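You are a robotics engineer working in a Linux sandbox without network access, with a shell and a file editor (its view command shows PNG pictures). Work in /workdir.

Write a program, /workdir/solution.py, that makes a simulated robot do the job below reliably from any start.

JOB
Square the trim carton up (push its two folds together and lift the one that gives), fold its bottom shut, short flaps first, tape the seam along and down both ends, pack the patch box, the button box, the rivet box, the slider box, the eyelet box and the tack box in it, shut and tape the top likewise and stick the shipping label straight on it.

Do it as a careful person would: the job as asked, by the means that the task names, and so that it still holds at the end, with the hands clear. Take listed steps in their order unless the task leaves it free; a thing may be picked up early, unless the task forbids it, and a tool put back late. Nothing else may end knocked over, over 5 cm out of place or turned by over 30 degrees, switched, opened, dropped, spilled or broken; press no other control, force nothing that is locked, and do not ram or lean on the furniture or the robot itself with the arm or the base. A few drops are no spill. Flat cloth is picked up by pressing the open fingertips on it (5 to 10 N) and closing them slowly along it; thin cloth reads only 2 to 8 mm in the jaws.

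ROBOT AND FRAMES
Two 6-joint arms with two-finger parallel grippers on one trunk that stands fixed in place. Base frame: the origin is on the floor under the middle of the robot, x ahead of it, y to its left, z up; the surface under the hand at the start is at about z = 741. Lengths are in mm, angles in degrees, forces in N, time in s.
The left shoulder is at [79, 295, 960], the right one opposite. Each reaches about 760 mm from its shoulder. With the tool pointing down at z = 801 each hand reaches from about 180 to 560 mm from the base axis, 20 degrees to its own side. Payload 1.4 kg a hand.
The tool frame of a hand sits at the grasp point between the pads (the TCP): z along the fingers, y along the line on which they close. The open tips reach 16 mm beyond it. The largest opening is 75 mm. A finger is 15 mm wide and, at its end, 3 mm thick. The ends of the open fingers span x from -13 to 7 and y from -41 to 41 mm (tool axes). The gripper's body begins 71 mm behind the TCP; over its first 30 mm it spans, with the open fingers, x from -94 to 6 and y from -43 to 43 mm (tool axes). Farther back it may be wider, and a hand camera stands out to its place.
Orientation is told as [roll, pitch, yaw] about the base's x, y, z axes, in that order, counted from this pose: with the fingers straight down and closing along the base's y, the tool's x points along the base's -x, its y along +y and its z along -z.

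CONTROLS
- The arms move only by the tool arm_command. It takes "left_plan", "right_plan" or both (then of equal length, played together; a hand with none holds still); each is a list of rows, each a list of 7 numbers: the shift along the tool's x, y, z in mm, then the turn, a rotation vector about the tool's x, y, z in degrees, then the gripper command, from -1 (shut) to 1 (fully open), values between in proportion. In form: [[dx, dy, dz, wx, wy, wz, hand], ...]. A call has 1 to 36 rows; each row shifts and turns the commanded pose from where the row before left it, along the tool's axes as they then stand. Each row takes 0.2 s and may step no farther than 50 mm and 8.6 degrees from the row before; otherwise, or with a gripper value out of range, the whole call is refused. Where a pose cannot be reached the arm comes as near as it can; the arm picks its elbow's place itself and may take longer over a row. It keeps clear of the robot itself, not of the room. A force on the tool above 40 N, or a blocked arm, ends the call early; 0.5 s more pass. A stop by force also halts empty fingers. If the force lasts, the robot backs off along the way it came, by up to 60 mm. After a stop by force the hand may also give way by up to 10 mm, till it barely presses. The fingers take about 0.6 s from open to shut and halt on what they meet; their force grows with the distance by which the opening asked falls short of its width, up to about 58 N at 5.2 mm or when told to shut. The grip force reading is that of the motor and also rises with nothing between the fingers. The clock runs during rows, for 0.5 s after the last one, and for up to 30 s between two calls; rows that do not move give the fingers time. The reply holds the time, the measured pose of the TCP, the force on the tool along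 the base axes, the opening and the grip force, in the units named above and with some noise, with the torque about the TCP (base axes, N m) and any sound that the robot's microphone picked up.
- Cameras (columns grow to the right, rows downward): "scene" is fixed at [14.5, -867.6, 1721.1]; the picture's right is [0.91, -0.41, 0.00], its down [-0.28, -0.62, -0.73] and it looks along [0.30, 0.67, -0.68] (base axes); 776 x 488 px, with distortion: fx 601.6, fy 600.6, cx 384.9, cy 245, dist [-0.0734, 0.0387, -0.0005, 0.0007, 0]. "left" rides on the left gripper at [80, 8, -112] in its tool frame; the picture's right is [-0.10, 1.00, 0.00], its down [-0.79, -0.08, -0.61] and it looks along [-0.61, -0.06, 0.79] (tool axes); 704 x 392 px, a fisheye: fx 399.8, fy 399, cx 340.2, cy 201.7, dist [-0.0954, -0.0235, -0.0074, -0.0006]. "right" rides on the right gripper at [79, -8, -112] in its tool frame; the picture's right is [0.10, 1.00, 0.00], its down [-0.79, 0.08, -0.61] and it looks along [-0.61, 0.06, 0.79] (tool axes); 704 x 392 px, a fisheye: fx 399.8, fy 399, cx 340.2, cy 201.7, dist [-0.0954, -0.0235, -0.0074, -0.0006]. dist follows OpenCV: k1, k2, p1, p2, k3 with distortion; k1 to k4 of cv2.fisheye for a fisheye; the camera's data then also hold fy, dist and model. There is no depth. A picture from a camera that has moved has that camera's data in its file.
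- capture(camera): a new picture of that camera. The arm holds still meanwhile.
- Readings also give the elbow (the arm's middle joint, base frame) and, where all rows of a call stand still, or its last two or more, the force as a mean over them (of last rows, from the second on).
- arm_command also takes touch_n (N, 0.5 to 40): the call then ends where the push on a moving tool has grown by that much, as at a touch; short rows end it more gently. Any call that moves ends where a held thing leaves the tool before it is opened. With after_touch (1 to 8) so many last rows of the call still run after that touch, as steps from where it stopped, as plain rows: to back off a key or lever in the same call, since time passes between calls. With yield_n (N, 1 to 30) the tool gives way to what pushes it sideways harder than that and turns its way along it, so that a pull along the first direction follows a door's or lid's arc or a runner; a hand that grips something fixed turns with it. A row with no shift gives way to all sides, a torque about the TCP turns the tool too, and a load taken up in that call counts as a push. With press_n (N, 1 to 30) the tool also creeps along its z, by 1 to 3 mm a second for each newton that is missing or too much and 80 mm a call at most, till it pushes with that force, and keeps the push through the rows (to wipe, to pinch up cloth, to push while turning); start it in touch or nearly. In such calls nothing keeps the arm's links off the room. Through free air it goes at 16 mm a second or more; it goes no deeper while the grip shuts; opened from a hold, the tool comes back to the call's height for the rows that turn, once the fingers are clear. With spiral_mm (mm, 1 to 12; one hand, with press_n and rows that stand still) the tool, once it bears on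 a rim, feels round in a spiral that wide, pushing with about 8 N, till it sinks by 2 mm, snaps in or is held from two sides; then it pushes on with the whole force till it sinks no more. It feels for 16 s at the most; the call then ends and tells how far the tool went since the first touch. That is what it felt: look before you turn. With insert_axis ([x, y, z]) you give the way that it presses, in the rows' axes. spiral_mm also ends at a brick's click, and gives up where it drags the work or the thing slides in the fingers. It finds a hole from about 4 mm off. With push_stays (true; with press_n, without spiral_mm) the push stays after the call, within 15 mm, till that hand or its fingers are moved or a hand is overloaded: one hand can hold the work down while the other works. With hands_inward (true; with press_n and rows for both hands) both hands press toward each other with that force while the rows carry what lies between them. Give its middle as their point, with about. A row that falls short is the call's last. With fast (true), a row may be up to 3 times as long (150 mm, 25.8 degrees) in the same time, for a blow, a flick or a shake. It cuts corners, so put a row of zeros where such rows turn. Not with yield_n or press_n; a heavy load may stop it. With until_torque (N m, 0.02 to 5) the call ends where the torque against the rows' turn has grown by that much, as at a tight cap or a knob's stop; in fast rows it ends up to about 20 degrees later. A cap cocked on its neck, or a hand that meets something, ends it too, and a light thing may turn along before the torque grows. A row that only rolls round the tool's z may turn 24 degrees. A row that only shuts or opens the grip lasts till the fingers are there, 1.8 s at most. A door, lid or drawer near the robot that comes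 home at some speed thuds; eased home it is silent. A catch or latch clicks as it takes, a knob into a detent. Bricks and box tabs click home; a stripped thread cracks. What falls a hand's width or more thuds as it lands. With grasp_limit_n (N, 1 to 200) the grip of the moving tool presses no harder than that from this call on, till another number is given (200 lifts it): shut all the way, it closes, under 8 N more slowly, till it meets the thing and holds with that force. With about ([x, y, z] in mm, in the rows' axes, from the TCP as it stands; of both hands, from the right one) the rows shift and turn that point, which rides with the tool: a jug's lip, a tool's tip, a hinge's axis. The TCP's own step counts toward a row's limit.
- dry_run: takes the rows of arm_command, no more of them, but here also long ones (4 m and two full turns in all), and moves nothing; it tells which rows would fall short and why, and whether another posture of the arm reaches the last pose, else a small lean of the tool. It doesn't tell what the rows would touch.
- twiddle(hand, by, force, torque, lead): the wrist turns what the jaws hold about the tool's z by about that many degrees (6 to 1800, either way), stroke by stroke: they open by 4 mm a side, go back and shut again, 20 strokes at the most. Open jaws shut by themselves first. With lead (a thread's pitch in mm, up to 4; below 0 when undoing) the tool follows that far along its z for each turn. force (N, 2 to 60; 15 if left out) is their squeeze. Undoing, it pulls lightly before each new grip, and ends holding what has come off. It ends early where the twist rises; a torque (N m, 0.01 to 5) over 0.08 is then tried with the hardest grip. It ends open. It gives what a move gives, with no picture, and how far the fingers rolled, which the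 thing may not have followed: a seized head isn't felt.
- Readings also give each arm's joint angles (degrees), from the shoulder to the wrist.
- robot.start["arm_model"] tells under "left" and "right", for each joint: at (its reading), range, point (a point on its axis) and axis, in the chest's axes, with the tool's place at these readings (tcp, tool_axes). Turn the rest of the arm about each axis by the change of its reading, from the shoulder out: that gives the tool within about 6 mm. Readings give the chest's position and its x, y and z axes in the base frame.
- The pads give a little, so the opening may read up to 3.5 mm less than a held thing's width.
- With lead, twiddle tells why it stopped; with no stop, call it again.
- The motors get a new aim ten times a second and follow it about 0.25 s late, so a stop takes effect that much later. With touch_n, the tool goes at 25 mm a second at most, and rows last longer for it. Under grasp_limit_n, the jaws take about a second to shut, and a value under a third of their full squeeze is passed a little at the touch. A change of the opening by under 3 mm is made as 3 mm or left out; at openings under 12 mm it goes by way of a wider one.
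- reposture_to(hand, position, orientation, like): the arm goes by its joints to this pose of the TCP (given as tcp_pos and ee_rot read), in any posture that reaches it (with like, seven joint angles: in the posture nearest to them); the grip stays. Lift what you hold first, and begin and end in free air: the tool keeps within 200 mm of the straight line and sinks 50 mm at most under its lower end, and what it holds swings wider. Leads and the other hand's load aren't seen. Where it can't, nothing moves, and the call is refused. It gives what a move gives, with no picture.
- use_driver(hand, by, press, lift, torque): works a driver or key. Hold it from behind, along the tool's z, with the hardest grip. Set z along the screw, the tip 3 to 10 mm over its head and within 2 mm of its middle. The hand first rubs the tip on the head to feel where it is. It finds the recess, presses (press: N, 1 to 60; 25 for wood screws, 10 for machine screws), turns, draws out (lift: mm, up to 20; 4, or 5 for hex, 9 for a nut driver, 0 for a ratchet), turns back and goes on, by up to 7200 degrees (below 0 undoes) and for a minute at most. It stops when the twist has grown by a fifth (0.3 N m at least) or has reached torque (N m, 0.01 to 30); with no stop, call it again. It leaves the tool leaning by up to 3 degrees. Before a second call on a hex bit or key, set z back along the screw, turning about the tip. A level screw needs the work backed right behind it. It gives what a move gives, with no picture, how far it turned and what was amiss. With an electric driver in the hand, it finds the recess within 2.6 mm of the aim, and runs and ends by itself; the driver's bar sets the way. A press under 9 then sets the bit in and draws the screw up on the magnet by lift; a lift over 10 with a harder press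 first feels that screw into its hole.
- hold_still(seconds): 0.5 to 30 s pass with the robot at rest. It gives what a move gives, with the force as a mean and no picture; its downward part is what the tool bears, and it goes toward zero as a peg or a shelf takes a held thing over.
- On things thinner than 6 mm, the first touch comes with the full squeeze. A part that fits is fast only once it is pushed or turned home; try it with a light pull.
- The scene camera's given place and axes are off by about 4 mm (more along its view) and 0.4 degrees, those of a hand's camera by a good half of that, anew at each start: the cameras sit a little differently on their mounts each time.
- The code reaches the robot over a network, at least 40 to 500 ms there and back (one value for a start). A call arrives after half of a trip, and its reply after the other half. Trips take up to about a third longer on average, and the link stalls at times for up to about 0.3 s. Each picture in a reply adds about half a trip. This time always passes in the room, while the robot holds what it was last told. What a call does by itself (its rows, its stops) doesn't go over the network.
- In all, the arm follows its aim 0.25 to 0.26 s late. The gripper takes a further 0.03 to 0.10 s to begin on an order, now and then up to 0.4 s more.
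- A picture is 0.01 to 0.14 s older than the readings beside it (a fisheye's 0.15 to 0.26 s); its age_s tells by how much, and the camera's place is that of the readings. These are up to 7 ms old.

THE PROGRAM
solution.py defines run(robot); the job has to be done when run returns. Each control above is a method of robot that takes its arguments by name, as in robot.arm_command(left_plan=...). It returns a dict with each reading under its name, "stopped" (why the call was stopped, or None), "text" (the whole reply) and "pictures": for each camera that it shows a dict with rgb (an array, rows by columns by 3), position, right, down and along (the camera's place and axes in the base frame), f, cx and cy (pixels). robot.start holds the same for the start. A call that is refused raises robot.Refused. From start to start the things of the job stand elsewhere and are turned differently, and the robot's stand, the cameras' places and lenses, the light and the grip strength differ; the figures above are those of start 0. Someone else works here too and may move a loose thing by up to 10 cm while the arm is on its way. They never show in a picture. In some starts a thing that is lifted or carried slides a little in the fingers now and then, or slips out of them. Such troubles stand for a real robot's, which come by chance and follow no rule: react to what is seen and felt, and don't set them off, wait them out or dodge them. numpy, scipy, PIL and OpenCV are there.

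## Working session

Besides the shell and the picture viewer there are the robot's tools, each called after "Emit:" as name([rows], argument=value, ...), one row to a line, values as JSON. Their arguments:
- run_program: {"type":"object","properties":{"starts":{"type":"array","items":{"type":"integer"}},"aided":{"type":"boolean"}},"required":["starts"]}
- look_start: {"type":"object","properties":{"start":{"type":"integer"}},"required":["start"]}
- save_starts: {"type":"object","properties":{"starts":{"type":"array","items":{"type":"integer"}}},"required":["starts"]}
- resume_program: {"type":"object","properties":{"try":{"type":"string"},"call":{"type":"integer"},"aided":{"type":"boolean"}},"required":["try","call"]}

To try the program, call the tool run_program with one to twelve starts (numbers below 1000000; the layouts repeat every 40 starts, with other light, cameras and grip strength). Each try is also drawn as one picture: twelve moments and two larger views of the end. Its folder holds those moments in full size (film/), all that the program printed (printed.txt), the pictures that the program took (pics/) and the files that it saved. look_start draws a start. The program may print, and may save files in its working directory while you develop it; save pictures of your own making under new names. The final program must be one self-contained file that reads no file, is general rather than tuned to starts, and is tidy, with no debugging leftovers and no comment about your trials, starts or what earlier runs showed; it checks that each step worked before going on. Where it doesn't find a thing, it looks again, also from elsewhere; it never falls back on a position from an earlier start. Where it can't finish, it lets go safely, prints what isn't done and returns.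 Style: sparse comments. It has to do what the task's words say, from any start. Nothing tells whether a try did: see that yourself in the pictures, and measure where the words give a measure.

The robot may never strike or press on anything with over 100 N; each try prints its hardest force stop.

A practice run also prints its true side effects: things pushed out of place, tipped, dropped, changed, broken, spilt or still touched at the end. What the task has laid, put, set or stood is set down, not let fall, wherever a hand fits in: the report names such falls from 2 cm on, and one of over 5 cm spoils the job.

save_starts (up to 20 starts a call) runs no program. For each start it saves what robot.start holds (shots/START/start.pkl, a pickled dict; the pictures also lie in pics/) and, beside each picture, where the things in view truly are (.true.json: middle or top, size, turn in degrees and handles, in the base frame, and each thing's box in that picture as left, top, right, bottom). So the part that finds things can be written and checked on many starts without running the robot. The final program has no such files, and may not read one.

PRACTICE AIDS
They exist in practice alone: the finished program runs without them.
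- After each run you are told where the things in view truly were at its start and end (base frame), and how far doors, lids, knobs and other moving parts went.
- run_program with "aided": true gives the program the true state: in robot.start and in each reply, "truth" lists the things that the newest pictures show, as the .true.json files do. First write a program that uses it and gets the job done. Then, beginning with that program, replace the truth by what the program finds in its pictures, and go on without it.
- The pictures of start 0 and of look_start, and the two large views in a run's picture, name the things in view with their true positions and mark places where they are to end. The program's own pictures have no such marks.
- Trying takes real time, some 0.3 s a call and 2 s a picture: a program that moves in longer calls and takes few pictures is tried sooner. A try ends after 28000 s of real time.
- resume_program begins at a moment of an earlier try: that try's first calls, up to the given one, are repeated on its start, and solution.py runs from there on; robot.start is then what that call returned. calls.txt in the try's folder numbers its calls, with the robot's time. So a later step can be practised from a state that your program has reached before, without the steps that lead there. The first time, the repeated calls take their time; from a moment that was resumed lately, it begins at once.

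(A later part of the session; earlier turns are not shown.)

```bash
cd /workdir; ./last.sh
```

```text
/workdir/runs/048_start7
put r 331,-529,769 rpy 1,20,-119 lag -1,4,-6 F 1,1,-3 w 21.8 330,-525,763
   gun ([346.0, -463.0, 769.0], 59.0, 0, [[313.0, -552.0, 769.0]])
      #218 C 385,-43,877 yaw 59 e3 0,0,100 shear 88 flaps 90,90,90,90 | 0,0,0,0 e2
carry {'left': (21.5330168401818, (1, 55)), 'right': (22.427067602734695, (-1, -10))}
    l err -4,2,-1 F -3,-7,1 rot -1,1,-1
    r err 3,-4,6 F 7,12,-5 rot 1,-1,-1
      #223 C 383,-48,878 yaw 59 e3 0,0,100 shear 88 flaps 90,90,90,90 | 1,0,0,0 e2
    l err -1,0,13 F 2,-10,-1 rot -1,-2,-2
    r err 4,-2,14 F 1,10,-2 rot 2,-1,-1
      #225 C 346,-23,878 yaw 90 e3 0,0,100 shear 88 flaps 90,90,90,90 | 1,0,0,0 e2
      #227 C 346,-23,877 yaw 90 e3 0,0,100 shear 88 flaps 90,90,90,90 | 1,0,0,0 e2
carry {'left': (8.576398384083518, (1, 45)), 'right': (8.733249728808204, (1, 60))}
    l err -5,1,6 F 3,-12,-2 rot -1,-1,-2
    r err -1,-2,7 F 2,11,-1 rot 1,0,0
      #231 C 347,-24,877 yaw 90 e3 0,0,100 shear 88 flaps 90,90,90,90 | 1,0,0,0 e2
    l err -9,-3,5 F 3,-9,-1 rot -1,-1,-3
    r err 0,-4,4 F 1,11,-1 rot 0,-2,0
      #233 C 344,-22,877 yaw 93 e3 0,0,100 shear 88 flaps 90,90,90,90 | 1,0,0,0 e1
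    l err -12,-19,19 F 1,0,0 rot -5,-2,-4
    r err -8,13,18 F 1,4,-1 rot 5,-1,3
      #235 C 343,-12,877 yaw 92 e3 0,0,100 shear 88 flaps 90,90,90,90 | 1,0,0,0 e2
    l err -4,-21,57 F 5,-5,-10 rot -11,-1,1
    r err 6,11,50 F 2,9,-8 rot 10,-3,-1
      #237 C 350,-12,877 yaw 94 e3 0,0,100 shear 88 flaps 90,90,90,90 | 3,0,-1,0 e2
    l err 6,-21,93 F 9,-10,-19 rot -13,-2,4
    r err 26,6,85 F 3,13,-15 rot 15,-5,-6
      #239 C 361,-13,878 yaw 96 e3 1,0,100 shear 88 flaps 90,90,90,90 | 4,0,0,0 e2
      #241 C 388,19,889 yaw -82 e3 3,-24,-97 shear 92 flaps 11,90,0,90 | 90,0,90,90 e2
carry {'left': (28.04788028818635, (-1, 5)), 'right': (27.477413529809056, (-1, 15))}
  KEY #243 heard thud
    l err 6,1,10 F 2,-10,0 rot -1,-3,-1
    r err 5,-11,7 F 0,11,-6 rot 1,-1,-1
      #245 C 376,51,830 yaw -85 e3 8,-100,2 shear 92 flaps 11,1,7,-1 | 90,0,90,90 e2
    l err 5,1,10 F 2,-11,-2 rot -3,-3,-1
    r err 5,-9,0 F -1,9,-1 rot -1,-1,0
      #247 C 372,48,829 yaw -86 e3 6,-100,0 shear 92 flaps 11,1,7,-1 | 90,0,90,90 e2
    l err 1,0,6 F 1,-9,-1 rot -2,-2,-1
    r err 8,-6,7 F 0,10,-2 rot 0,-2,0
      #249 C 365,44,830 yaw -87 e3 4,-100,0 shear 92 flaps 11,1,11,90 | 90,0,90,90 e2
    l err 3,2,7 F 1,-10,-2 rot -2,-1,0
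    r err 12,-3,14 F 0,10,-2 rot 1,-3,0
      #251 C 363,41,830 yaw -90 e3 0,-100,-2 shear 92 flaps 11,1,14,90 | 90,0,90,90 e1
    l err 5,1,11 F 1,-11,-3 rot -1,-1,0
    r err 12,0,21 F 0,10,-3 rot 2,-4,0
      #253 C 362,40,831 yaw -91 e3 -1,-100,-3 shear 92 flaps 11,1,19,90 | 90,0,90,90 e2
      #255 C 361,42,829 yaw -91 e3 -1,-100,0 shear 92 flaps 1,1,6,90 | 90,0,90,90 e2
```

View /workdir/tmp/film.png

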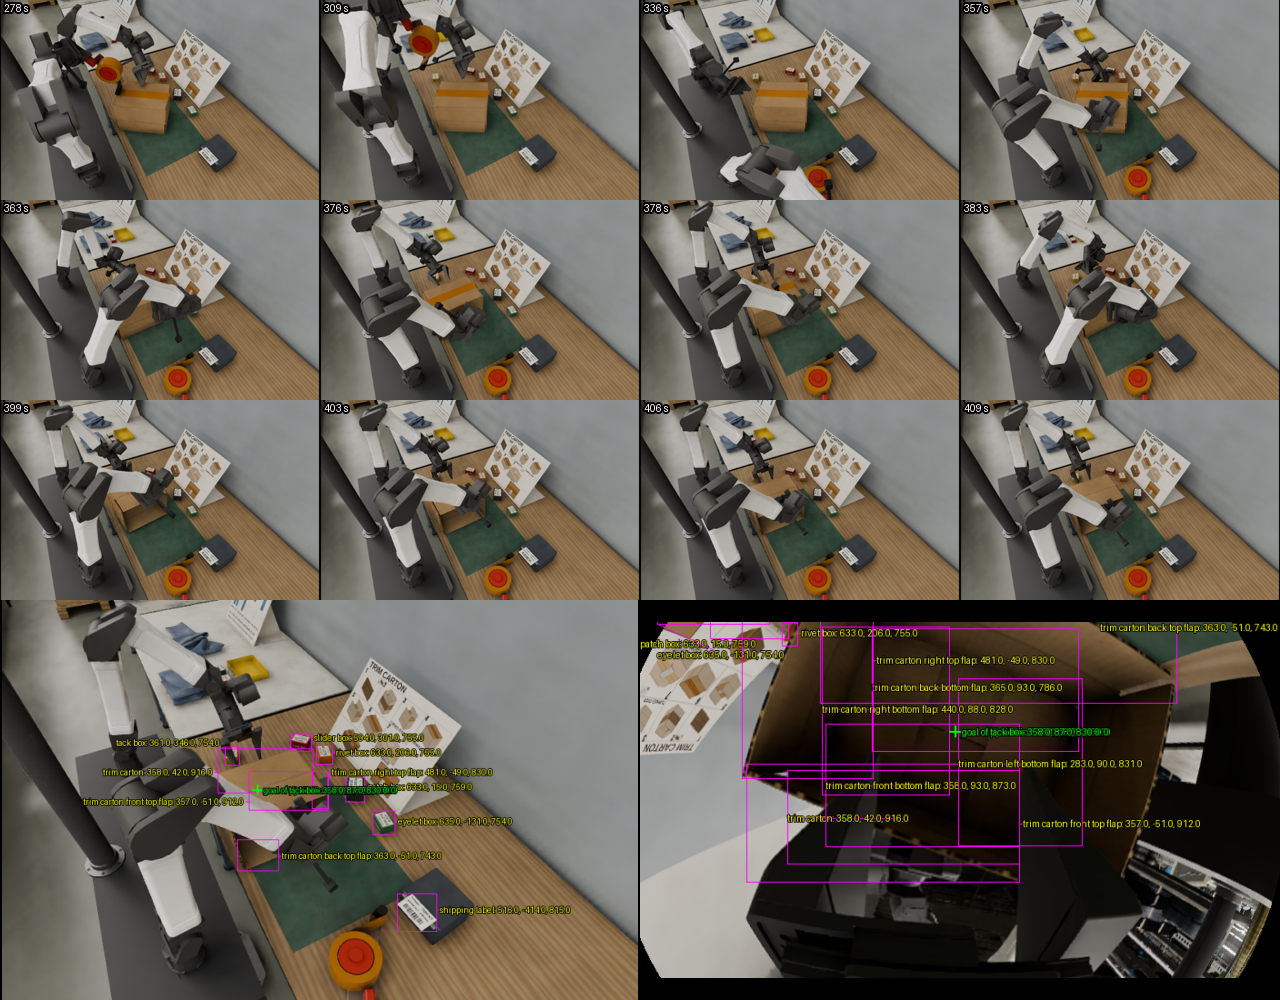

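```bash
cd /workdir; ls runs/048_start7/pics | grep png | tr '\n' ' '; python3 vw.py 48 3 2.2 "[200,110,440,330]" "3,4,5,6,7,8"
```

```text
263_left.png 269_right.png 270_scene.png 276_scene.png 278_scene.png 280_scene.png 284_scene.png 286_scene.png 288_scene.png 290_scene.png 292_scene.png 294_scene.png 298_scene.png 300_scene.png 302_scene.png 304_scene.png 306_scene.png 308_scene.png 
```

View /workdir/tmp/m.png

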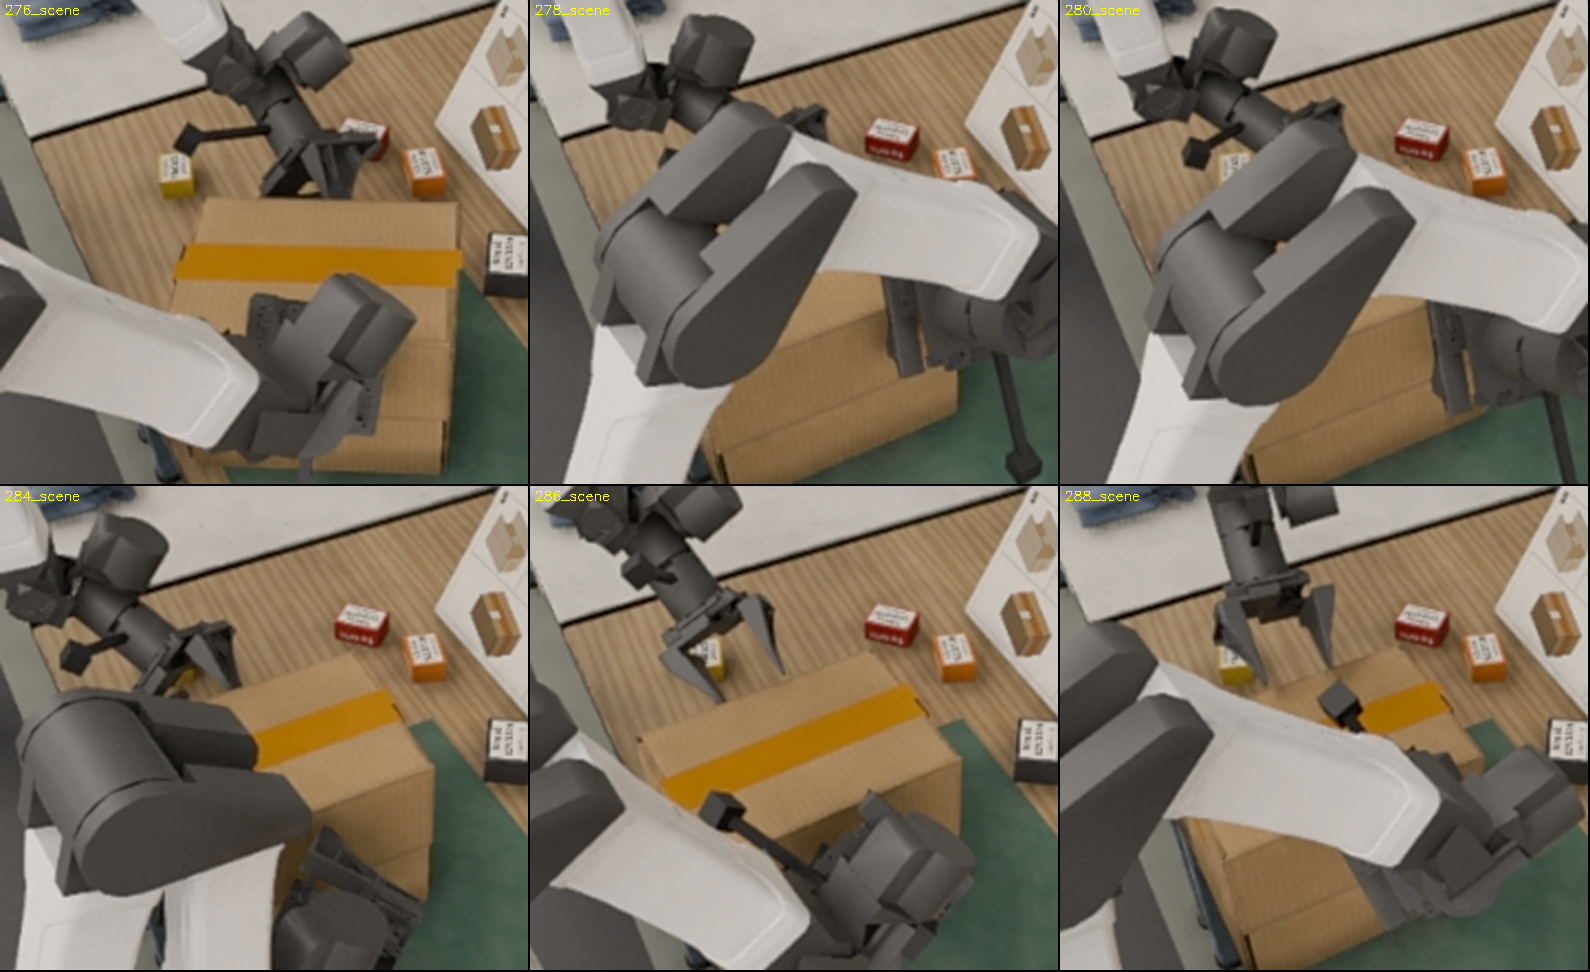

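```bash
cd /workdir; python3 - <<'E'
import json
for x in map(json.loads,open('runs/048_start7/state.txt')):
    if x['n'] in (221,222,224,230,232,244,246,248):
        L=x['last']; print(x['n'],[ (L[s+'_force'],[round(v) for v in L[s+'_tcp_pos']],[round(v) for v in x['cmd'][s][0]]) for s in ('left','right')])
E
```

```text
221 [([-0.4, 0.3, 0.8], [441, 65, 884], [444, 69, 881]), ([0.0, -1.5, -0.2], [315, -172, 871], [312, -168, 870])]
222 [([6.7, 6.2, -2.6], [417, 34, 881], [398, 20, 889]), ([-6.3, -7.2, -0.7], [333, -139, 876], [354, -120, 899])]
224 [([-0.9, 6.9, 2.5], [401, 69, 902], [390, 53, 904]), ([0.4, -6.5, 1.7], [422, -126, 888], [418, -100, 893])]
230 [([-0.5, 6.0, -1.4], [325, 68, 897], [322, 53, 910]), ([-0.1, -7.2, -1.5], [339, -127, 876], [328, -114, 879])]
232 [([-0.4, 4.9, -2.9], [332, 68, 937], [334, 56, 952]), ([-0.1, -5.8, -1.7], [348, -126, 923], [339, -111, 932])]
244 [([2.8, 10.3, -2.4], [379, 110, 883], [379, 89, 903]), ([2.2, -9.9, 1.4], [404, -91, 917], [390, -59, 919])]
246 [([0.3, 9.0, -1.9], [377, 106, 896], [376, 85, 916]), ([3.4, -8.6, 0.4], [397, -96, 913], [384, -65, 924])]
248 [([-1.4, 8.3, -1.9], [371, 100, 897], [373, 77, 918]), ([2.8, -7.1, 0.7], [388, -101, 906], [374, -74, 914])]
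```

```bash
cd /workdir; cat h1.py > t1.py; cat >> t1.py <<'E'
def run(robot):
    a = mkarms(robot); r = a.robot
    C = stand(346,-23,90,flaps=(90,90,90,90,0,0,0,0)); expect(a, C)
    for kind, lean, pitch, gap, F in (("x",46,30,60,9),("x",46,30,60,18),("x",70,30,60,10),("y",30,20,0,10),("y",12,20,0,10),("y",55,20,0,10)):
        def poses(off, f, up):
            out = {}
            for s in SIDES:
                o = C.R[:,1]*np.sign(C.R[1,1])*SIGN[s]; fw = unit(np.cross(o*SIGN[s], EZ))
                d = -EZ*cos(pitch) + fw*sin(pitch); z = d*cos(lean) - o*sin(lean)
                if kind == "x": H = axes(z, -o*cos(lean) - d*sin(lean)); pt = V(7,0,16)
                else: H = axes(z, -fw*cos(pitch) - EZ*sin(pitch)); pt = V(-3, 3*np.sign(-H[:,1]@o), 16)
                out[s] = a.bend(s, (C.centre + EZ*(up+(20 if lean < 20 else 0)) + o*(88.25+off) - H@pt, H, gap/37.5-1), -o*f, pt)
            return out
        a.go(**{s: (*a.cmd[s], gap/37.5-1) for s in SIDES})
        a.travel(**poses(35,0,0))
        print(kind, lean, F)
        a.go(step=10, **poses(0,0,0)); a.go(step=10, **poses(0,F,0)); K = see(a, C)
        a.go(step=4, **poses(0,F,22)); print(I(a.last["left_force"]), I(a.last["right_force"]), rep(a,"left"), rep(a,"right")); K = see(a, C)
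        a.last = r.hold_still(seconds=2); K = see(a, C)
        a.go(step=10, **poses(0,F,0)); a.go(step=10, **poses(35,0,0)); C = see(a, C, quiet=True); C.centre[2] = 877
E
V=1 python3 mk.py t1.py 48 227 | grep -v rpy
```

```text
mock ok, 80 s (cpu 1)
x 46 9
x 46 18
x 70 10
y 30 10
y 12 10
y 55 10
```

Emit:
resume_program(try="048_start7", call=227, aided=true)

```text
start 7: the program ran to its end; ended at 471 s after 72 calls; force stops 0; side effects: none; picture: runs/049_start7/film.png
truly, at the start (base frame, mm): trim carton middle [406.0, -35.0, 743.0], turned -93.0 degrees; patch box middle [633.0, 15.0, 759.0], turned -124.0 degrees; trim carton inside top [361.0, -33.0, 829.0], turned -93.0 degrees; button box middle [359.0, 185.0, 757.0], turned 148.0 degrees; rivet box middle [633.0, 206.0, 755.0], turned -108.0 degrees; slider box middle [594.0, 301.0, 755.0], turned -48.0 degrees; eyelet box middle [635.0, -131.0, 754.0], turned 81.0 degrees; tack box middle [361.0, 346.0, 754.0], turned 72.0 degrees; shipping label middle [516.0, -414.0, 815.0], turned -85.0 degrees; trim carton front bottom flap middle [312.0, -30.0, 743.0], turned to 0.0 degrees (shut 90.0, open 0.0); trim carton left bottom flap middle [318.0, 5.0, 750.0], turned to 0.0 degrees (shut 90.0, open 0.0); trim carton left wall middle [408.0, 1.0, 750.0], turned to 2.0 degrees (shut 90.0, open 0.0); trim carton back bottom flap middle [305.0, -200.0, 753.0], turned to 0.0 degrees (shut 90.0, open 0.0); trim carton back wall middle [398.0, -204.0, 753.0], turned to 178.0 degrees (shut 90.0, open 0.0); trim carton right bottom flap middle [307.0, -235.0, 746.0], turned to -0.0 degrees (shut 90.0, open 0.0); trim carton right wall middle [397.0, -240.0, 746.0], turned to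 2.0 degrees (shut 90.0, open 0.0)
truly, at the end (base frame, mm): trim carton middle [344.0, -123.0, 877.0], turned 0.0 degrees; patch box middle [633.0, 15.0, 759.0], turned -124.0 degrees; trim carton inside top [344.0, -36.0, 922.0], turned 0.0 degrees; button box middle [358.0, 188.0, 757.0], turned 149.0 degrees; rivet box middle [633.0, 206.0, 755.0], turned -108.0 degrees; slider box middle [594.0, 301.0, 755.0], turned -48.0 degrees; eyelet box middle [635.0, -131.0, 754.0], turned 81.0 degrees; tack box middle [361.0, 346.0, 754.0], turned 72.0 degrees; shipping label middle [516.0, -414.0, 815.0], turned -85.0 degrees; trim carton back wall middle [350.0, 51.0, 877.0], turned to 92.3 degrees (shut 90.0, open 0.0); trim carton front bottom flap middle [344.0, -79.0, 928.0], turned to 90.1 degrees (shut 90.0, open 0.0); trim carton back bottom flap middle [350.0, 8.0, 928.0], turned to 90.1 degrees (shut 90.0, open 0.0); trim carton front top flap middle [344.0, -122.0, 784.0], turned to 0.4 degrees (shut 90.0, open 0.0); trim carton back top flap middle [350.0, 51.0, 784.0], turned to 0.4 degrees (shut 90.0, open 0.0); trim carton left bottom flap middle [268.0, -38.0, 924.0], turned to 89.8 degrees (shut 90.0, open 0.0); trim carton right bottom flap middle [426.0, -34.0, 924.0], turned to 89.8 degrees (shut 90.0, open 0.0)
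truly, parts that move: trim carton front bottom flap turns from 90 (shut) to 0 (open) degrees: 0 at the start, 0 to 90.2 on the way, 90.1 at the end; trim carton left bottom flap turns from 90 (shut) to 0 (open) degrees: 0 at the start, 0 to 90 on the way, 89.8 at the end; trim carton left wall turns from 90 (shut) to 0 (open) degrees: 2 at the start, 2 to 87.8 on the way, 87.7 at the end; trim carton back bottom flap turns from 90 (shut) to 0 (open) degrees: 0 at the start, 0 to 90.2 on the way, 90.1 at the end; trim carton back wall turns from 90 (shut) to 0 (open) degrees: 178 at the start, 92.2 to 178 on the way, 92.3 at the end; trim carton right bottom flap turns from 90 (shut) to 0 (open) degrees: -0 at the start, -0 to 90 on the way, 89.8 at the end; trim carton right wall turns from 90 (shut) to 0 (open) degrees: 2 at the start, 2 to 87.8 on the way, 87.7 at the end; trim carton left top flap turns from 90 (shut) to 0 (open) degrees: -0.5 at the start, -0.5 to -0.5 on the way, -0.5 at the end
```

```bash
cd /workdir; ./last.sh | cut -c1-190 | sed 's/ shear.*//'
```

```text
/workdir/runs/049_start7
x 46 9
      #232 C 347,-24,877 yaw 89 e3 0,0,100
0,5,-2 0,-6,-1 l 339,82,907 rpy -41,40,60 lag -5,-17,14 F 2,-10,-2 w 59.7 r 342,-131,906 rpy 40,40,-63 lag -10,19,10 F 1,10,-2 w 59.7
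      #234 C 347,-24,877 yaw 89 e3 0,0,100
      #236 C 347,-24,877 yaw 89 e3 0,0,100
x 46 18
      #244 C 347,-27,878 yaw 90 e3 0,0,100
0,14,-2 -1,-15,-2 l 345,82,908 rpy -42,39,60 lag -20,-33,30 F 1,-17,-2 w 59.7 r 342,-136,908 rpy 40,40,-63 lag -22,36,20 F 2,20,-2 w 59.7
      #246 C 347,-27,877 yaw 89 e3 0,0,100
      #248 C 347,-27,877 yaw 89 e3 0,0,100
x 70 10
      #256 C 347,-28,877 yaw 89 e3 0,0,100
0,4,-3 0,-5,-3 l 346,79,898 rpy -60,54,34 lag -3,-11,4 F 2,-9,0 w 59.7 r 344,-135,899 rpy 60,56,-37 lag -5,12,1 F 1,9,0 w 59.7
      #258 C 349,-28,894 yaw 89 e3 -13,1,99
      #260 C 349,-28,894 yaw 89 e3 -13,1,99
y 30 10
      #268 C 346,-30,878 yaw 90 e3 0,0,100
0,7,-3 0,-9,-3 l 337,72,906 rpy -31,-20,-1 lag 4,-40,32 F 0,-8,1 w 0.0 r 337,-130,908 rpy 32,-19,-1 lag 0,37,23 F 1,9,-1 w 0.0
      #270 C 346,-30,893 yaw 90 e3 1,-1,100
      #272 C 346,-30,893 yaw 90 e3 1,-1,100
y 12 10
      #280 C 346,-33,877 yaw 90 e3 0,0,100
0,9,-2 -1,-10,-2 l 335,64,926 rpy -13,-20,0 lag 10,-56,33 F 0,-8,3 w 0.0 r 339,-129,929 rpy 14,-19,-1 lag 5,52,24 F 0,8,1 w 0.0
      #282 C 346,-33,890 yaw 90 e3 1,1,100
      #284 C 346,-33,890 yaw 90 e3 1,1,100
y 55 10
      #292 C 347,-35,877 yaw 90 e3 0,0,100
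0,7,-3 0,-7,-1 l 339,70,905 rpy -56,-20,-1 lag -3,-20,18 F 1,-9,-1 w 0.0 r 340,-139,907 rpy 57,-20,-1 lag -8,21,12 F 1,10,-2 w 0.0
      #294 C 347,-35,877 yaw 90 e3 0,0,100
      #296 C 347,-35,877 yaw 90 e3 0,0,100
```

```bash
cd /workdir; python3 - <<'E'
s=open('k16.py').read()
s=s[:s.index('if __name__')]+'''
if __name__=="__main__":
 for L in (72,80):
  ls=((1,L),(-1,L))
  print(L,'yaw only', plan(stand(410,-60,50,flaps=F),1,(420,0),stand(0,0,90).R,ls))
  for x0,x1 in ((400,370),(440,400)):
    for y in (0,-40):
      for axis,yaw in ((0,0),(1,90)):
        C=stand(x0,y,yaw,flaps=F); R=turn(EY,90)@C.R; K=rested(C,(x0,y),R)
        print(x0,x1,y,axis,plan(C,axis,(x1,y),R,ls),'|',plan(K,axis,(x1,y),turn(EY,90)@R,ls))
'''
s=s.replace("range(-50, 90, 5)","range(-60, 180, 10)")
open('k16.py','w').write(s)
E
time python3 k16.py
```

```text
72 yaw only -99None 5(-1, -30)
400 370 0 0 8(1, 50) 8(1, 50) | -16(1, 40) -16(1, 40)
400 370 0 1 12(1, 60) 12(1, 60) | -15(-1, 40) -15(-1, 40)
400 370 -40 0 10(-1, 50) 4(1, 60) | -15(-1, 40) -16(1, 50)
400 370 -40 1 9(-1, 60) 7(1, 50) | -8(-1, 30) -16(1, 40)
440 400 0 0 8(-1, 60) 8(-1, 60) | -16(1, 40) -16(1, 40)
440 400 0 1 12(1, 60) 12(1, 60) | -15(-1, 40) -15(-1, 40)
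440 400 -40 0 10(1, 70) 5(1, 60) | -15(-1, 40) -16(1, 50)
440 400 -40 1 11(-1, 60) 9(-1, 70) | -8(-1, 30) -16(1, 40)
80 yaw only -99None -99None
400 370 0 0 1(1, 40) 1(1, 40) | -33(1, 30) -33(1, 30)
400 370 0 1 4(-1, 60) 4(-1, 60) | -18(1, 80) -18(1, 80)
400 370 -40 0 2(-1, 40) -1(1, 50) | -19(-1, 30) -35(1, 40)
400 370 -40 1 4(-1, 60) 2(1, 50) | -7(-1, 20) -33(1, 30)
440 400 0 0 1(1, 50) 1(1, 50) | -33(1, 70) -33(1, 70)
440 400 0 1 5(-1, 70) 5(-1, 70) | -16(1, 90) -16(1, 90)
440 400 -40 0 2(-1, 40) -2(1, 60) | -29(-1, 40) -37(1, 60)
440 400 -40 1 4(-1, 60) 1(1, 60) | -19(-1, 30) -34(1, 70)
real	1m38.631s
user	1m38.511s
sys	0m0.096s
```

```bash
cd /workdir; python3 - <<'E'
s=open('h1.py').read()
s=s.replace("def carry(a, C, axis, centre, R, force=9, gap=60, look=False):","def carry(a, C, axis, centre, R, force=10, gap=0, look=False, lean=30, lift=6):")
s=s.replace("from_rotvec(spin*f) @ C.R, 12)","from_rotvec(spin*f) @ C.R, lift)")
s=s.replace("*SIGN[s]; lean = 46 if cam > 0 else 54","*SIGN[s]")
s=s.replace("H = axes(d*cos(lean) - out*sin(lean), (-out*cos(lean) - d*sin(lean))*cam); pt = V(7 if cam > 0 else -13, 0, 16)","H = axes(d*cos(lean) - out*sin(lean), np.cross(d, out)*SIGN[s]*cam); pt = V(-3, 3*np.sign(-H[:,1]@out), 16)")
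s=s.replace('a.room.pop("carton", None)\n    how','a.room.pop("carton", None); a.go(**{s: (*a.cmd[s], gap/37.5-1) for s in SIDES})\n    how').replace('''    a.go(**{s: (*a.cmd[s], gap/37.5-1) for s in SIDES})
    a.travel(**poses(C, 35, 0))''','''    a.travel(**poses(C, 35, 0))''')
open('h1.py','w').write(s)
s=open('t1.py').read()
s=s[s.index('def run(robot):'):]
s=s.replace('(("x",46,30,60,9),("x",46,30,60,18),("x",70,30,60,10),("y",30,20,0,10),("y",12,20,0,10),("y",55,20,0,10))','(("y",36,20,0,10),("y",42,20,0,10),("x",60,30,60,10))').replace('; K = see(a, C)\n        a.go(step=4','\n        a.go(step=4').replace('        a.last = r.hold_still(seconds=2); K = see(a, C)\n','')
s+='''    R = stand(0,0,90).R
    C = carry(a, C, 1, (420,-20), R)
    R = turn(EY, 90) @ R
    C = carry(a, C, 1, (385,-10), R, look=True)
    C = carry(a, C, 1, (365,0), turn(EY, 90) @ R, look=True)
'''
open('t1.py','w').write(open('h1.py').read()+s)
E
V=1 python3 mk.py t1.py 48 227 | grep -v "rpy\|err"
```

```text
mock ok, 87 s (cpu 12)
y 36 10
y 42 10
x 60 10
carry {'left': (49.26659519617364, (-1, 10)), 'right': (46.96400072373807, (-1, 15))}
carry {'left': (15.88670347075464, (-1, 65)), 'right': (11.872921765288552, (-1, 70))}
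! #265 l:body-carton0=2 l:body-carton4=2 r:body-carton2=-9 r:body-carton6=-8 l:body-carton5=6 r:body-carton5=-4 r:body-carton1=3
carry {'left': (14.506870033170998, (-1, 55)), 'right': (12.579545039748922, (-1, 60))}
! #279 l:body-carton0=-2 l:body-carton8=-12 r:body-carton2=3 r:body-carton10=-11 l:body-carton1=1 l:body-carton9=-3 r:body-carton1=5 r:body-carton9=-5
```

Emit:
resume_program(try="048_start7", call=227, aided=true)

```text
start 7: the program ran to its end; ended at 469 s after 63 calls; force stops 0; side effects: none; picture: runs/050_start7/film.png
truly, at the start (base frame, mm): trim carton middle [406.0, -35.0, 743.0], turned -93.0 degrees; patch box middle [633.0, 15.0, 759.0], turned -124.0 degrees; trim carton inside top [361.0, -33.0, 829.0], turned -93.0 degrees; button box middle [359.0, 185.0, 757.0], turned 148.0 degrees; rivet box middle [633.0, 206.0, 755.0], turned -108.0 degrees; slider box middle [594.0, 301.0, 755.0], turned -48.0 degrees; eyelet box middle [635.0, -131.0, 754.0], turned 81.0 degrees; tack box middle [361.0, 346.0, 754.0], turned 72.0 degrees; shipping label middle [516.0, -414.0, 815.0], turned -85.0 degrees; trim carton front bottom flap middle [312.0, -30.0, 743.0], turned to 0.0 degrees (shut 90.0, open 0.0); trim carton left bottom flap middle [318.0, 5.0, 750.0], turned to 0.0 degrees (shut 90.0, open 0.0); trim carton left wall middle [408.0, 1.0, 750.0], turned to 2.0 degrees (shut 90.0, open 0.0); trim carton back bottom flap middle [305.0, -200.0, 753.0], turned to 0.0 degrees (shut 90.0, open 0.0); trim carton back wall middle [398.0, -204.0, 753.0], turned to 178.0 degrees (shut 90.0, open 0.0); trim carton right bottom flap middle [307.0, -235.0, 746.0], turned to -0.0 degrees (shut 90.0, open 0.0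); trim carton right wall middle [397.0, -240.0, 746.0], turned to 2.0 degrees (shut 90.0, open 0.0)
truly, at the end (base frame, mm): trim carton middle [366.0, -89.0, 877.0], turned 0.0 degrees; patch box middle [633.0, 15.0, 759.0], turned -124.0 degrees; trim carton inside top [366.0, -3.0, 922.0], turned 0.0 degrees; button box middle [358.0, 188.0, 757.0], turned 149.0 degrees; rivet box middle [633.0, 206.0, 755.0], turned -108.0 degrees; slider box middle [594.0, 301.0, 755.0], turned -48.0 degrees; eyelet box middle [635.0, -131.0, 754.0], turned 81.0 degrees; tack box middle [361.0, 346.0, 754.0], turned 72.0 degrees; shipping label middle [516.0, -414.0, 815.0], turned -85.0 degrees; trim carton back wall middle [373.0, 84.0, 877.0], turned to 92.3 degrees (shut 90.0, open 0.0); trim carton front bottom flap middle [366.0, -46.0, 928.0], turned to 90.1 degrees (shut 90.0, open 0.0); trim carton back bottom flap middle [373.0, 41.0, 928.0], turned to 90.1 degrees (shut 90.0, open 0.0); trim carton front top flap middle [366.0, -90.0, 784.0], turned to -0.4 degrees (shut 90.0, open 0.0); trim carton back top flap middle [373.0, 83.0, 784.0], turned to 1.2 degrees (shut 90.0, open 0.0); trim carton left bottom flap middle [290.0, -4.0, 924.0], turned to 89.9 degrees (shut 90.0, open 0.0); trim carton left wall middle [247.0, -2.0, 877.0], turned to 87.7 degrees (shut 90.0, open 0.0)
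truly, parts that move: trim carton front bottom flap turns from 90 (shut) to 0 (open) degrees: 0 at the start, 0 to 90.2 on the way, 90.1 at the end; trim carton left bottom flap turns from 90 (shut) to 0 (open) degrees: 0 at the start, 0 to 89.9 on the way, 89.9 at the end; trim carton left wall turns from 90 (shut) to 0 (open) degrees: 2 at the start, 2 to 87.8 on the way, 87.7 at the end; trim carton back bottom flap turns from 90 (shut) to 0 (open) degrees: 0 at the start, 0 to 90.2 on the way, 90.1 at the end; trim carton back wall turns from 90 (shut) to 0 (open) degrees: 178 at the start, 92.2 to 178 on the way, 92.3 at the end; trim carton right bottom flap turns from 90 (shut) to 0 (open) degrees: -0 at the start, -0 to 89.9 on the way, 89.9 at the end; trim carton right wall turns from 90 (shut) to 0 (open) degrees: 2 at the start, 2 to 87.8 on the way, 87.7 at the end; trim carton back top flap turns from 90 (shut) to 0 (open) degrees: 0.7 at the start, 0.5 to 1.5 on the way, 1.2 at the end
```

```bash
cd /workdir; ./last.sh | cut -c1-190 | sed 's/ shear.*//'
```

```text
/workdir/runs/050_start7
y 36 10
0,8,-2 0,-7,-3 l 338,78,905 rpy -37,-20,-1 lag 1,-34,30 F 0,-8,1 w 0.0 r 338,-126,907 rpy 38,-20,-1 lag -4,34,22 F 1,9,-1 w 0.0
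      #233 C 346,-25,892 yaw 90 e3 0,0,100
y 42 10
0,8,-4 -1,-8,-3 l 336,76,904 rpy -43,-20,0 lag 2,-29,28 F 0,-8,0 w 0.0 r 341,-130,907 rpy 44,-20,0 lag -6,29,18 F 1,10,-2 w 0.0
      #242 C 345,-27,892 yaw 90 e3 1,1,100
x 60 10
0,4,-1 0,-5,-2 l 340,78,903 rpy -51,49,47 lag -4,-13,8 F 2,-10,-1 w 59.7 r 344,-136,902 rpy 50,50,-48 lag -8,15,5 F 1,10,-1 w 60.1
      #251 C 347,-29,877 yaw 90 e3 0,0,100
carry {'left': (49.72381363132621, (-1, 10)), 'right': (47.37146892928621, (-1, 15))}
    l err -2,-1,4 F 1,-9,0 rot -1,-1,-1
    r err -1,-3,6 F 1,12,-4 rot 2,0,0
      #258 C 349,-31,878 yaw 90 e3 0,0,100
    l err -3,1,5 F 0,-9,0 rot 0,-1,0
    r err -1,-3,7 F 1,10,-2 rot 1,0,0
      #260 C 421,-21,878 yaw 90 e3 0,1,100
      #262 C 421,-21,877 yaw 90 e3 0,0,100
carry {'left': (16.45043367256494, (-1, 65)), 'right': (11.369117261349402, (-1, 75))}
    l err -3,0,6 F 9,-15,-5 rot -1,-1,-2
    r err 0,-6,7 F 8,14,-4 rot 1,-1,0
      #266 C 421,-24,878 yaw 90 e3 0,0,100
    l err -2,-2,0 F -1,-7,2 rot -1,-1,-1
    r err 0,-6,-2 F 1,10,0 rot 0,0,-1
      #268 C 412,-23,905 yaw 90 e3 28,-1,96
    l err -1,-3,6 F 0,-8,0 rot -1,-2,-1
    r err 1,-7,3 F 1,11,-1 rot 0,-1,0
      #270 C 399,-19,922 yaw 91 e3 62,-1,79
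    l err -8,-5,17 F 1,-9,-2 rot -2,1,0
    r err -3,-8,14 F 1,12,-4 rot 1,0,-1
      #272 C 377,-17,918 yaw 91 e3 51,-1,86
    l err -5,-3,6 F 1,-8,2 rot -1,0,-1
    r err 2,-4,7 F 0,10,-1 rot 1,-1,0
      #274 C 369,-12,884 yaw 91 e3 4,2,100
      #276 C 369,-13,877 yaw -90 e3 0,0,-100
carry {'left': (53.26394898315122, (-1, 5)), 'right': (51.9744606739399, (-1, 15))}
    l err -4,0,2 F 1,-9,1 rot -1,0,-1
    r err 0,-3,6 F 1,11,-3 rot 2,0,0
      #280 C 369,-14,878 yaw -90 e3 0,0,-100
    l err -3,-3,0 F 0,-7,2 rot -1,0,-1
    r err 2,-7,3 F 1,11,-3 rot 2,0,0
      #282 C 369,-14,879 yaw -90 e3 0,0,-100
    l err 0,-3,0 F 0,-7,2 rot -1,0,-1
    r err 3,-6,4 F 1,11,-3 rot 2,0,-1
      #284 C 370,-9,880 yaw -90 e3 0,0,-100
    l err 0,-2,0 F 0,-7,2 rot -1,0,-1
    r err 4,-7,5 F 1,12,-4 rot 2,0,0
      #286 C 369,-5,880 yaw -91 e3 -1,-1,-100
    l err 1,-1,4 F 0,-9,0 rot -1,0,0
    r err 5,-5,11 F 2,13,-5 rot 2,-1,0
      #288 C 370,-2,879 yaw -90 e3 0,-2,-100
      #290 C 369,-2,877 yaw -90 e3 0,0,-100
```

```bash
cd /workdir; python3 - <<'E'
s=open('h1.py').read()
s=s.replace("lean=30, lift=6):","lean=35, lift=4):")
s=s.replace("+ [rested(C, centre, R)]\n","+ [rested(C, centre, R, -7)]\n")
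s=s.replace("    half = (LONG, SHORT)[axis] + 1.75\n","""    half = (LONG, SHORT)[axis] + 1.75
    mass = np.average([b[0] for b in C.panels()], 0, [b[2][0]*b[2][1] for b in C.panels()])
    hub = C.R.T @ (mass - C.centre) + 20*R[2]; print("hub", I(hub))
""")
s=s.replace("return (K.centre + out*(half+off)","return (K.centre + K.R@hub + out*(half+off)")
s=s.replace("return see(a, way[-1])\n","return see(a, rested(C, centre, R))\n") if s.rstrip().endswith("return see(a, way[-1])") else s
open('h1.py','w').write(s)
E
grep -n "return see(a" h1.py; cat h1.py > t1.py; cat >> t1.py <<'E'
def run(robot):
    a = mkarms(robot); r = a.robot
    C = stand(421,-21,90,flaps=(90,90,90,90,0,0,0,0)); expect(a, C)
    R = turn(EY, 90) @ C.R
    C = carry(a, C, 1, (390,-10), R, look=True)
    C = carry(a, C, 1, (370,-10), turn(EY, 90) @ R, look=True)
E
V=1 python3 mk.py t1.py 50 262 | grep -v "rpy\|err"
```

```text
55:    return see(a, C)
178:    return see(a, rested(C, centre, R))
mock ok, 35 s (cpu 7)
hub 20,0,-13
carry {'left': (13.462146779538557, (-1, 60)), 'right': (10.096988188793034, (-1, 70))}
! #265 l:body-carton0=4 r:body-carton2=1 l:body-carton4=4 r:body-carton1=2 r:body-carton6=4 r:body-carton5=6
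hub 0,0,-33
carry {'left': (11.28254792832412, (-1, 50)), 'right': (6.975287932981587, (-1, 60))}
! #279 l:body-carton8=0 r:body-carton10=2 l:body-carton9=7 r:body-carton9=8
```

Emit:
resume_program(try="050_start7", call=262, aided=true)

```text
start 7: the program crashed; ended at 450 s after 15 calls; force stops 0; side effects: none; picture: runs/051_start7/film.png
truly, at the start (base frame, mm): trim carton middle [406.0, -35.0, 743.0], turned -93.0 degrees; patch box middle [633.0, 15.0, 759.0], turned -124.0 degrees; trim carton inside top [361.0, -33.0, 829.0], turned -93.0 degrees; button box middle [359.0, 185.0, 757.0], turned 148.0 degrees; rivet box middle [633.0, 206.0, 755.0], turned -108.0 degrees; slider box middle [594.0, 301.0, 755.0], turned -48.0 degrees; eyelet box middle [635.0, -131.0, 754.0], turned 81.0 degrees; tack box middle [361.0, 346.0, 754.0], turned 72.0 degrees; shipping label middle [516.0, -414.0, 815.0], turned -85.0 degrees; trim carton front bottom flap middle [312.0, -30.0, 743.0], turned to 0.0 degrees (shut 90.0, open 0.0); trim carton left bottom flap middle [318.0, 5.0, 750.0], turned to 0.0 degrees (shut 90.0, open 0.0); trim carton left wall middle [408.0, 1.0, 750.0], turned to 2.0 degrees (shut 90.0, open 0.0); trim carton back bottom flap middle [305.0, -200.0, 753.0], turned to 0.0 degrees (shut 90.0, open 0.0); trim carton back wall middle [398.0, -204.0, 753.0], turned to 178.0 degrees (shut 90.0, open 0.0); trim carton right bottom flap middle [307.0, -235.0, 746.0], turned to -0.0 degrees (shut 90.0, open 0.0); trim carton right wall middle [397.0, -240.0, 746.0], turned to 2.0 degrees (shut 90.0, open 0.0)
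truly, at the end (base frame, mm): trim carton middle [384.0, -99.0, 877.0], turned 0.0 degrees; patch box middle [633.0, 15.0, 759.0], turned -124.0 degrees; trim carton inside top [383.0, -13.0, 922.0], turned 0.0 degrees; button box middle [358.0, 188.0, 757.0], turned 149.0 degrees; rivet box middle [633.0, 206.0, 755.0], turned -108.0 degrees; slider box middle [594.0, 301.0, 755.0], turned -48.0 degrees; eyelet box middle [635.0, -131.0, 754.0], turned 81.0 degrees; tack box middle [361.0, 346.0, 754.0], turned 72.0 degrees; shipping label middle [516.0, -414.0, 815.0], turned -85.0 degrees; trim carton back wall middle [390.0, 74.0, 877.0], turned to 92.3 degrees (shut 90.0, open 0.0); trim carton front bottom flap middle [383.0, -56.0, 928.0], turned to 90.1 degrees (shut 90.0, open 0.0); trim carton back bottom flap middle [390.0, 31.0, 928.0], turned to 90.1 degrees (shut 90.0, open 0.0); trim carton back top flap middle [390.0, 73.0, 784.0], turned to 1.4 degrees (shut 90.0, open 0.0); trim carton front top flap middle [384.0, -100.0, 784.0], turned to -0.6 degrees (shut 90.0, open 0.0); trim carton left bottom flap middle [308.0, -14.0, 924.0], turned to 89.9 degrees (shut 90.0, open 0.0); trim carton left wall middle [265.0, -13.0, 877.0], turned to 87.7 degrees (shut 90.0, open 0.0)
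truly, parts that move: trim carton front bottom flap turns from 90 (shut) to 0 (open) degrees: 0 at the start, 0 to 90.2 on the way, 90.1 at the end; trim carton left bottom flap turns from 90 (shut) to 0 (open) degrees: 0 at the start, 0 to 89.9 on the way, 89.9 at the end; trim carton left wall turns from 90 (shut) to 0 (open) degrees: 2 at the start, 2 to 87.7 on the way, 87.7 at the end; trim carton back bottom flap turns from 90 (shut) to 0 (open) degrees: 0 at the start, 0 to 90.2 on the way, 90.1 at the end; trim carton back wall turns from 90 (shut) to 0 (open) degrees: 178 at the start, 92.2 to 178 on the way, 92.3 at the end; trim carton right bottom flap turns from 90 (shut) to 0 (open) degrees: -0 at the start, -0 to -0 on the way, -0 at the end; trim carton right wall turns from 90 (shut) to 0 (open) degrees: 2 at the start, 2 to 87.8 on the way, 87.7 at the end; trim carton back top flap turns from 90 (shut) to 0 (open) degrees: 0.7 at the start, 0.5 to 1.6 on the way, 1.4 at the end
Traceback (most recent call last):
  File "solution.py", line 810, in run
    C = carry(a, C, 1, (370,-10), turn(EY, 90) @ R, look=True)
  File "solution.py", line 796, in carry
    a.travel(**poses(C, 35, 0))
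               ~~~~~^^^^^^^^^^
  File "solution.py", line 791, in poses
    P, n, pt = hand(K, s, *how[s][1], off); out[s] = a.bend(s, P, -n*f + EZ*0.55*(f > 0), pt)
               ~~~~^^^^^^^^^^^^^^^^^^^^^^^
TypeError: Value after * must be an iterable, not NoneType
```

```bash
cd /workdir; ./last.sh | cut -c1-190 
```

```text
/workdir/runs/051_start7
hub 20,0,-13
carry {'left': (13.462146779538585, (-1, 60)), 'right': (10.097011726207398, (-1, 70))}
    l err -4,0,5 F 8,-16,-6 rot -1,0,-2
    r err 0,-5,5 F 7,14,-4 rot 1,0,0
      #266 C 421,-23,878 yaw 90 e3 0,0,100 shear 88 flaps 90,90,90,90 | 1,0,0,0 e2
    l err -2,-2,2 F 0,-8,1 rot -1,-1,-1
    r err 1,-6,-1 F 1,10,0 rot 0,0,-1
      #268 C 414,-22,906 yaw 90 e3 29,-1,96 shear 88 flaps 90,90,90,90 | 1,0,0,0 e2
    l err -1,-3,7 F 0,-8,0 rot -2,-2,-1
    r err 1,-6,2 F 0,10,-1 rot 0,-1,0
      #270 C 403,-19,923 yaw 91 e3 64,-2,77 shear 88 flaps 90,90,90,90 | 1,0,0,0 e2
    l err -7,-3,11 F 1,-9,0 rot -2,1,0
    r err -4,-5,14 F 1,12,-3 rot 1,0,-1
      #272 C 392,-14,919 yaw 92 e3 54,-1,84 shear 88 flaps 90,90,90,90 | 2,0,0,0 e2
    l err -2,-2,8 F 1,-8,1 rot -1,-1,0
    r err 2,-3,11 F 0,10,-1 rot 1,-1,-1
      #274 C 393,-12,898 yaw 91 e3 19,1,98 shear 88 flaps 90,90,90,90 | 1,0,-1,0 e2
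      #276 C 387,-13,877 yaw 90 e3 0,0,100 shear 88 flaps 90,90,90,90 | 1,0,-1,0 e1
hub 0,0,-33
carry {'left': (-99, None), 'right': (-99, None)}
```

```bash
cd /workdir; sed -i 's/lean=35, lift=4):/lean=35, lift=18):/; s/+ 20\*R\[2\]; print/+ 12*R[2]; print/' h1.py; cat h1.py > t1.py; cat >> t1.py <<'E'
def run(robot):
    a = mkarms(robot); r = a.robot
    C = stand(421,-21,90,flaps=(90,90,90,90,0,0,0,0)); expect(a, C)
    R = turn(EY, 90) @ C.R
    C = carry(a, C, 1, (390,-10), R, look=True)
    C = carry(a, C, 1, (370,-10), turn(EY, 90) @ R, look=True)
E
V=1 python3 mk.py t1.py 50 262 | grep -v "rpy\|err"
```

```text
mock ok, 36 s (cpu 8)
hub 12,0,-13
carry {'left': (13.159926665394451, (-1, 60)), 'right': (11.913944877001967, (-1, 70))}
! #265 l:body-carton0=4 r:body-carton2=0 l:body-carton4=4 r:body-carton1=3 r:body-carton6=4 r:body-carton5=6
hub 0,0,-25
carry {'left': (11.235557864363884, (-1, 50)), 'right': (8.680992575677095, (-1, 60))}
! #279 l:body-carton8=0 r:body-carton10=1 l:body-carton9=7 r:body-carton9=8
```

Emit:
resume_program(try="050_start7", call=262, aided=true)

```text
start 7: the program ran to its end; ended at 475 s after 28 calls; force stops 0; side effects: none; picture: runs/052_start7/film.png
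truly, at the start (base frame, mm): trim carton middle [406.0, -35.0, 743.0], turned -93.0 degrees; patch box middle [633.0, 15.0, 759.0], turned -124.0 degrees; trim carton inside top [361.0, -33.0, 829.0], turned -93.0 degrees; button box middle [359.0, 185.0, 757.0], turned 148.0 degrees; rivet box middle [633.0, 206.0, 755.0], turned -108.0 degrees; slider box middle [594.0, 301.0, 755.0], turned -48.0 degrees; eyelet box middle [635.0, -131.0, 754.0], turned 81.0 degrees; tack box middle [361.0, 346.0, 754.0], turned 72.0 degrees; shipping label middle [516.0, -414.0, 815.0], turned -85.0 degrees; trim carton front bottom flap middle [312.0, -30.0, 743.0], turned to 0.0 degrees (shut 90.0, open 0.0); trim carton left bottom flap middle [318.0, 5.0, 750.0], turned to 0.0 degrees (shut 90.0, open 0.0); trim carton left wall middle [408.0, 1.0, 750.0], turned to 2.0 degrees (shut 90.0, open 0.0); trim carton back bottom flap middle [305.0, -200.0, 753.0], turned to 0.0 degrees (shut 90.0, open 0.0); trim carton back wall middle [398.0, -204.0, 753.0], turned to 178.0 degrees (shut 90.0, open 0.0); trim carton right bottom flap middle [307.0, -235.0, 746.0], turned to -0.0 degrees (shut 90.0, open 0.0); trim carton right wall middle [397.0, -240.0, 746.0], turned to 2.0 degrees (shut 90.0, open 0.0)
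truly, at the end (base frame, mm): trim carton middle [369.0, -98.0, 793.0], turned -178.0 degrees; patch box middle [633.0, 15.0, 759.0], turned -124.0 degrees; button box middle [358.0, 188.0, 757.0], turned 149.0 degrees; rivet box middle [633.0, 206.0, 755.0], turned -108.0 degrees; slider box middle [594.0, 301.0, 755.0], turned -48.0 degrees; tack box middle [361.0, 346.0, 754.0], turned 72.0 degrees; shipping label middle [516.0, -414.0, 815.0], turned -85.0 degrees; trim carton back wall middle [356.0, 75.0, 793.0], turned to 92.3 degrees (shut 90.0, open 0.0); trim carton front top flap middle [369.0, -98.0, 887.0], turned to 0.3 degrees (shut 90.0, open 0.0); trim carton back top flap middle [356.0, 75.0, 887.0], turned to 0.6 degrees (shut 90.0, open 0.0); trim carton back bottom flap middle [358.0, 32.0, 743.0], turned to 90.1 degrees (shut 90.0, open 0.0); trim carton front bottom flap middle [367.0, -55.0, 743.0], turned to 90.1 degrees (shut 90.0, open 0.0); trim carton left bottom flap middle [441.0, -10.0, 747.0], turned to 89.8 degrees (shut 90.0, open 0.0); trim carton left wall middle [484.0, -7.0, 793.0], turned to 87.7 degrees (shut 90.0, open 0.0); trim carton left top flap middle [485.0, -7.0, 883.0], turned to -0.5 degrees (shut 90.0, open 0.0); trim carton right wall middle [241.0, -16.0, 793.0], turned to 87.7 degrees (shut 90.0, open 0.0)
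truly, parts that move: trim carton front bottom flap turns from 90 (shut) to 0 (open) degrees: 0 at the start, 0 to 90.2 on the way, 90.1 at the end; trim carton left bottom flap turns from 90 (shut) to 0 (open) degrees: 0 at the start, 0 to 89.9 on the way, 89.8 at the end; trim carton left wall turns from 90 (shut) to 0 (open) degrees: 2 at the start, 2 to 87.7 on the way, 87.7 at the end; trim carton back bottom flap turns from 90 (shut) to 0 (open) degrees: 0 at the start, 0 to 90.2 on the way, 90.1 at the end; trim carton back wall turns from 90 (shut) to 0 (open) degrees: 178 at the start, 92.3 to 178 on the way, 92.3 at the end; trim carton right bottom flap turns from 90 (shut) to 0 (open) degrees: -0 at the start, -0 to -0 on the way, -0 at the end; trim carton right wall turns from 90 (shut) to 0 (open) degrees: 2 at the start, 2 to 87.7 on the way, 87.7 at the end; trim carton front top flap turns from 90 (shut) to 0 (open) degrees: 0.3 at the start, 0.3 to 0.3 on the way, 0.3 at the end
```

```bash
cd /workdir; ./last.sh | cut -c1-190 
```

```text
/workdir/runs/052_start7
hub 12,0,-13
carry {'left': (13.159926665394522, (-1, 60)), 'right': (11.913972510047586, (-1, 70))}
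    l err -3,1,5 F 7,-15,-5 rot -1,0,-1
    r err -1,-4,6 F 6,14,-4 rot 1,-1,0
      #266 C 421,-22,878 yaw 91 e3 0,0,100 shear 88 flaps 90,90,90,90 | 1,0,0,0 e1
    l err -4,-2,0 F 0,-8,1 rot -1,0,-1
    r err 0,-7,-3 F 1,10,0 rot 0,0,-1
      #268 C 412,-23,916 yaw 91 e3 37,-1,93 shear 88 flaps 90,90,90,90 | 1,0,0,0 e2
    l err -2,-1,3 F 0,-8,1 rot -1,-2,-1
    r err -1,-5,2 F 0,10,0 rot 1,-1,0
      #270 C 399,-18,929 yaw 90 e3 78,0,62 shear 88 flaps 90,90,90,90 | 1,0,0,0 e2
    l err -2,-2,3 F 1,-8,2 rot 0,-1,-1
    r err -1,-3,6 F 0,10,0 rot 1,0,0
      #272 C 383,-13,897 yaw 83 e3 99,2,14 shear 88 flaps 90,90,90,90 | 1,0,0,0 e2
    l err -1,-3,19 F 1,-9,-1 rot -2,-1,0
    r err 0,-4,13 F 0,11,-2 rot 1,0,0
      #274 C 379,-12,865 yaw -180 e3 100,2,0 shear 88 flaps 90,90,90,90 | 1,0,0,0 e2
      #276 C 379,-12,865 yaw 179 e3 100,1,0 shear 88 flaps 90,90,90,90 | 1,0,0,0 e2
hub 0,0,-25
carry {'left': (np.float64(11.852021372624343), (-1, 50)), 'right': (5.658729818426394, (-1, 60))}
    l err -4,1,4 F 9,-18,-9 rot -1,0,-2
    r err -1,-2,5 F 6,15,-4 rot 1,0,0
      #280 C 380,-13,865 yaw 179 e3 100,2,0 shear 88 flaps 90,90,90,90 | 1,0,0,0 e3
    l err -3,-2,4 F 1,-9,-1 rot -1,-1,-1
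    r err 1,-5,2 F 1,11,-1 rot 0,-1,0
      #282 C 378,-14,887 yaw -97 e3 94,3,-35 shear 88 flaps 90,90,90,90 | 1,0,0,0 e2
    l err -1,-1,4 F 0,-9,1 rot -1,-1,-1
    r err 0,-2,5 F 0,10,-1 rot 1,-1,0
      #284 C 371,-13,871 yaw -91 e3 62,1,-79 shear 88 flaps 90,90,90,90 | 1,0,0,0 e2
    l err -3,-2,4 F 1,-8,2 rot 0,-1,-1
    r err 2,-1,8 F 0,10,-1 rot 1,-1,-1
      #286 C 363,-12,827 yaw -89 e3 13,-3,-99 shear 88 flaps 90,90,90,90 | 1,0,0,0 e2
    l err -4,-2,16 F 2,-9,-1 rot -1,0,0
    r err 2,-2,15 F 0,11,-2 rot 1,0,-1
      #288 C 363,-11,793 yaw -88 e3 0,0,-100 shear 88 flaps 90,90,90,90 | 1,0,0,0 e1
      #290 C 363,-11,793 yaw -88 e3 0,0,-100 shear 88 flaps 90,90,90,90 | 1,0,0,0 e1
```

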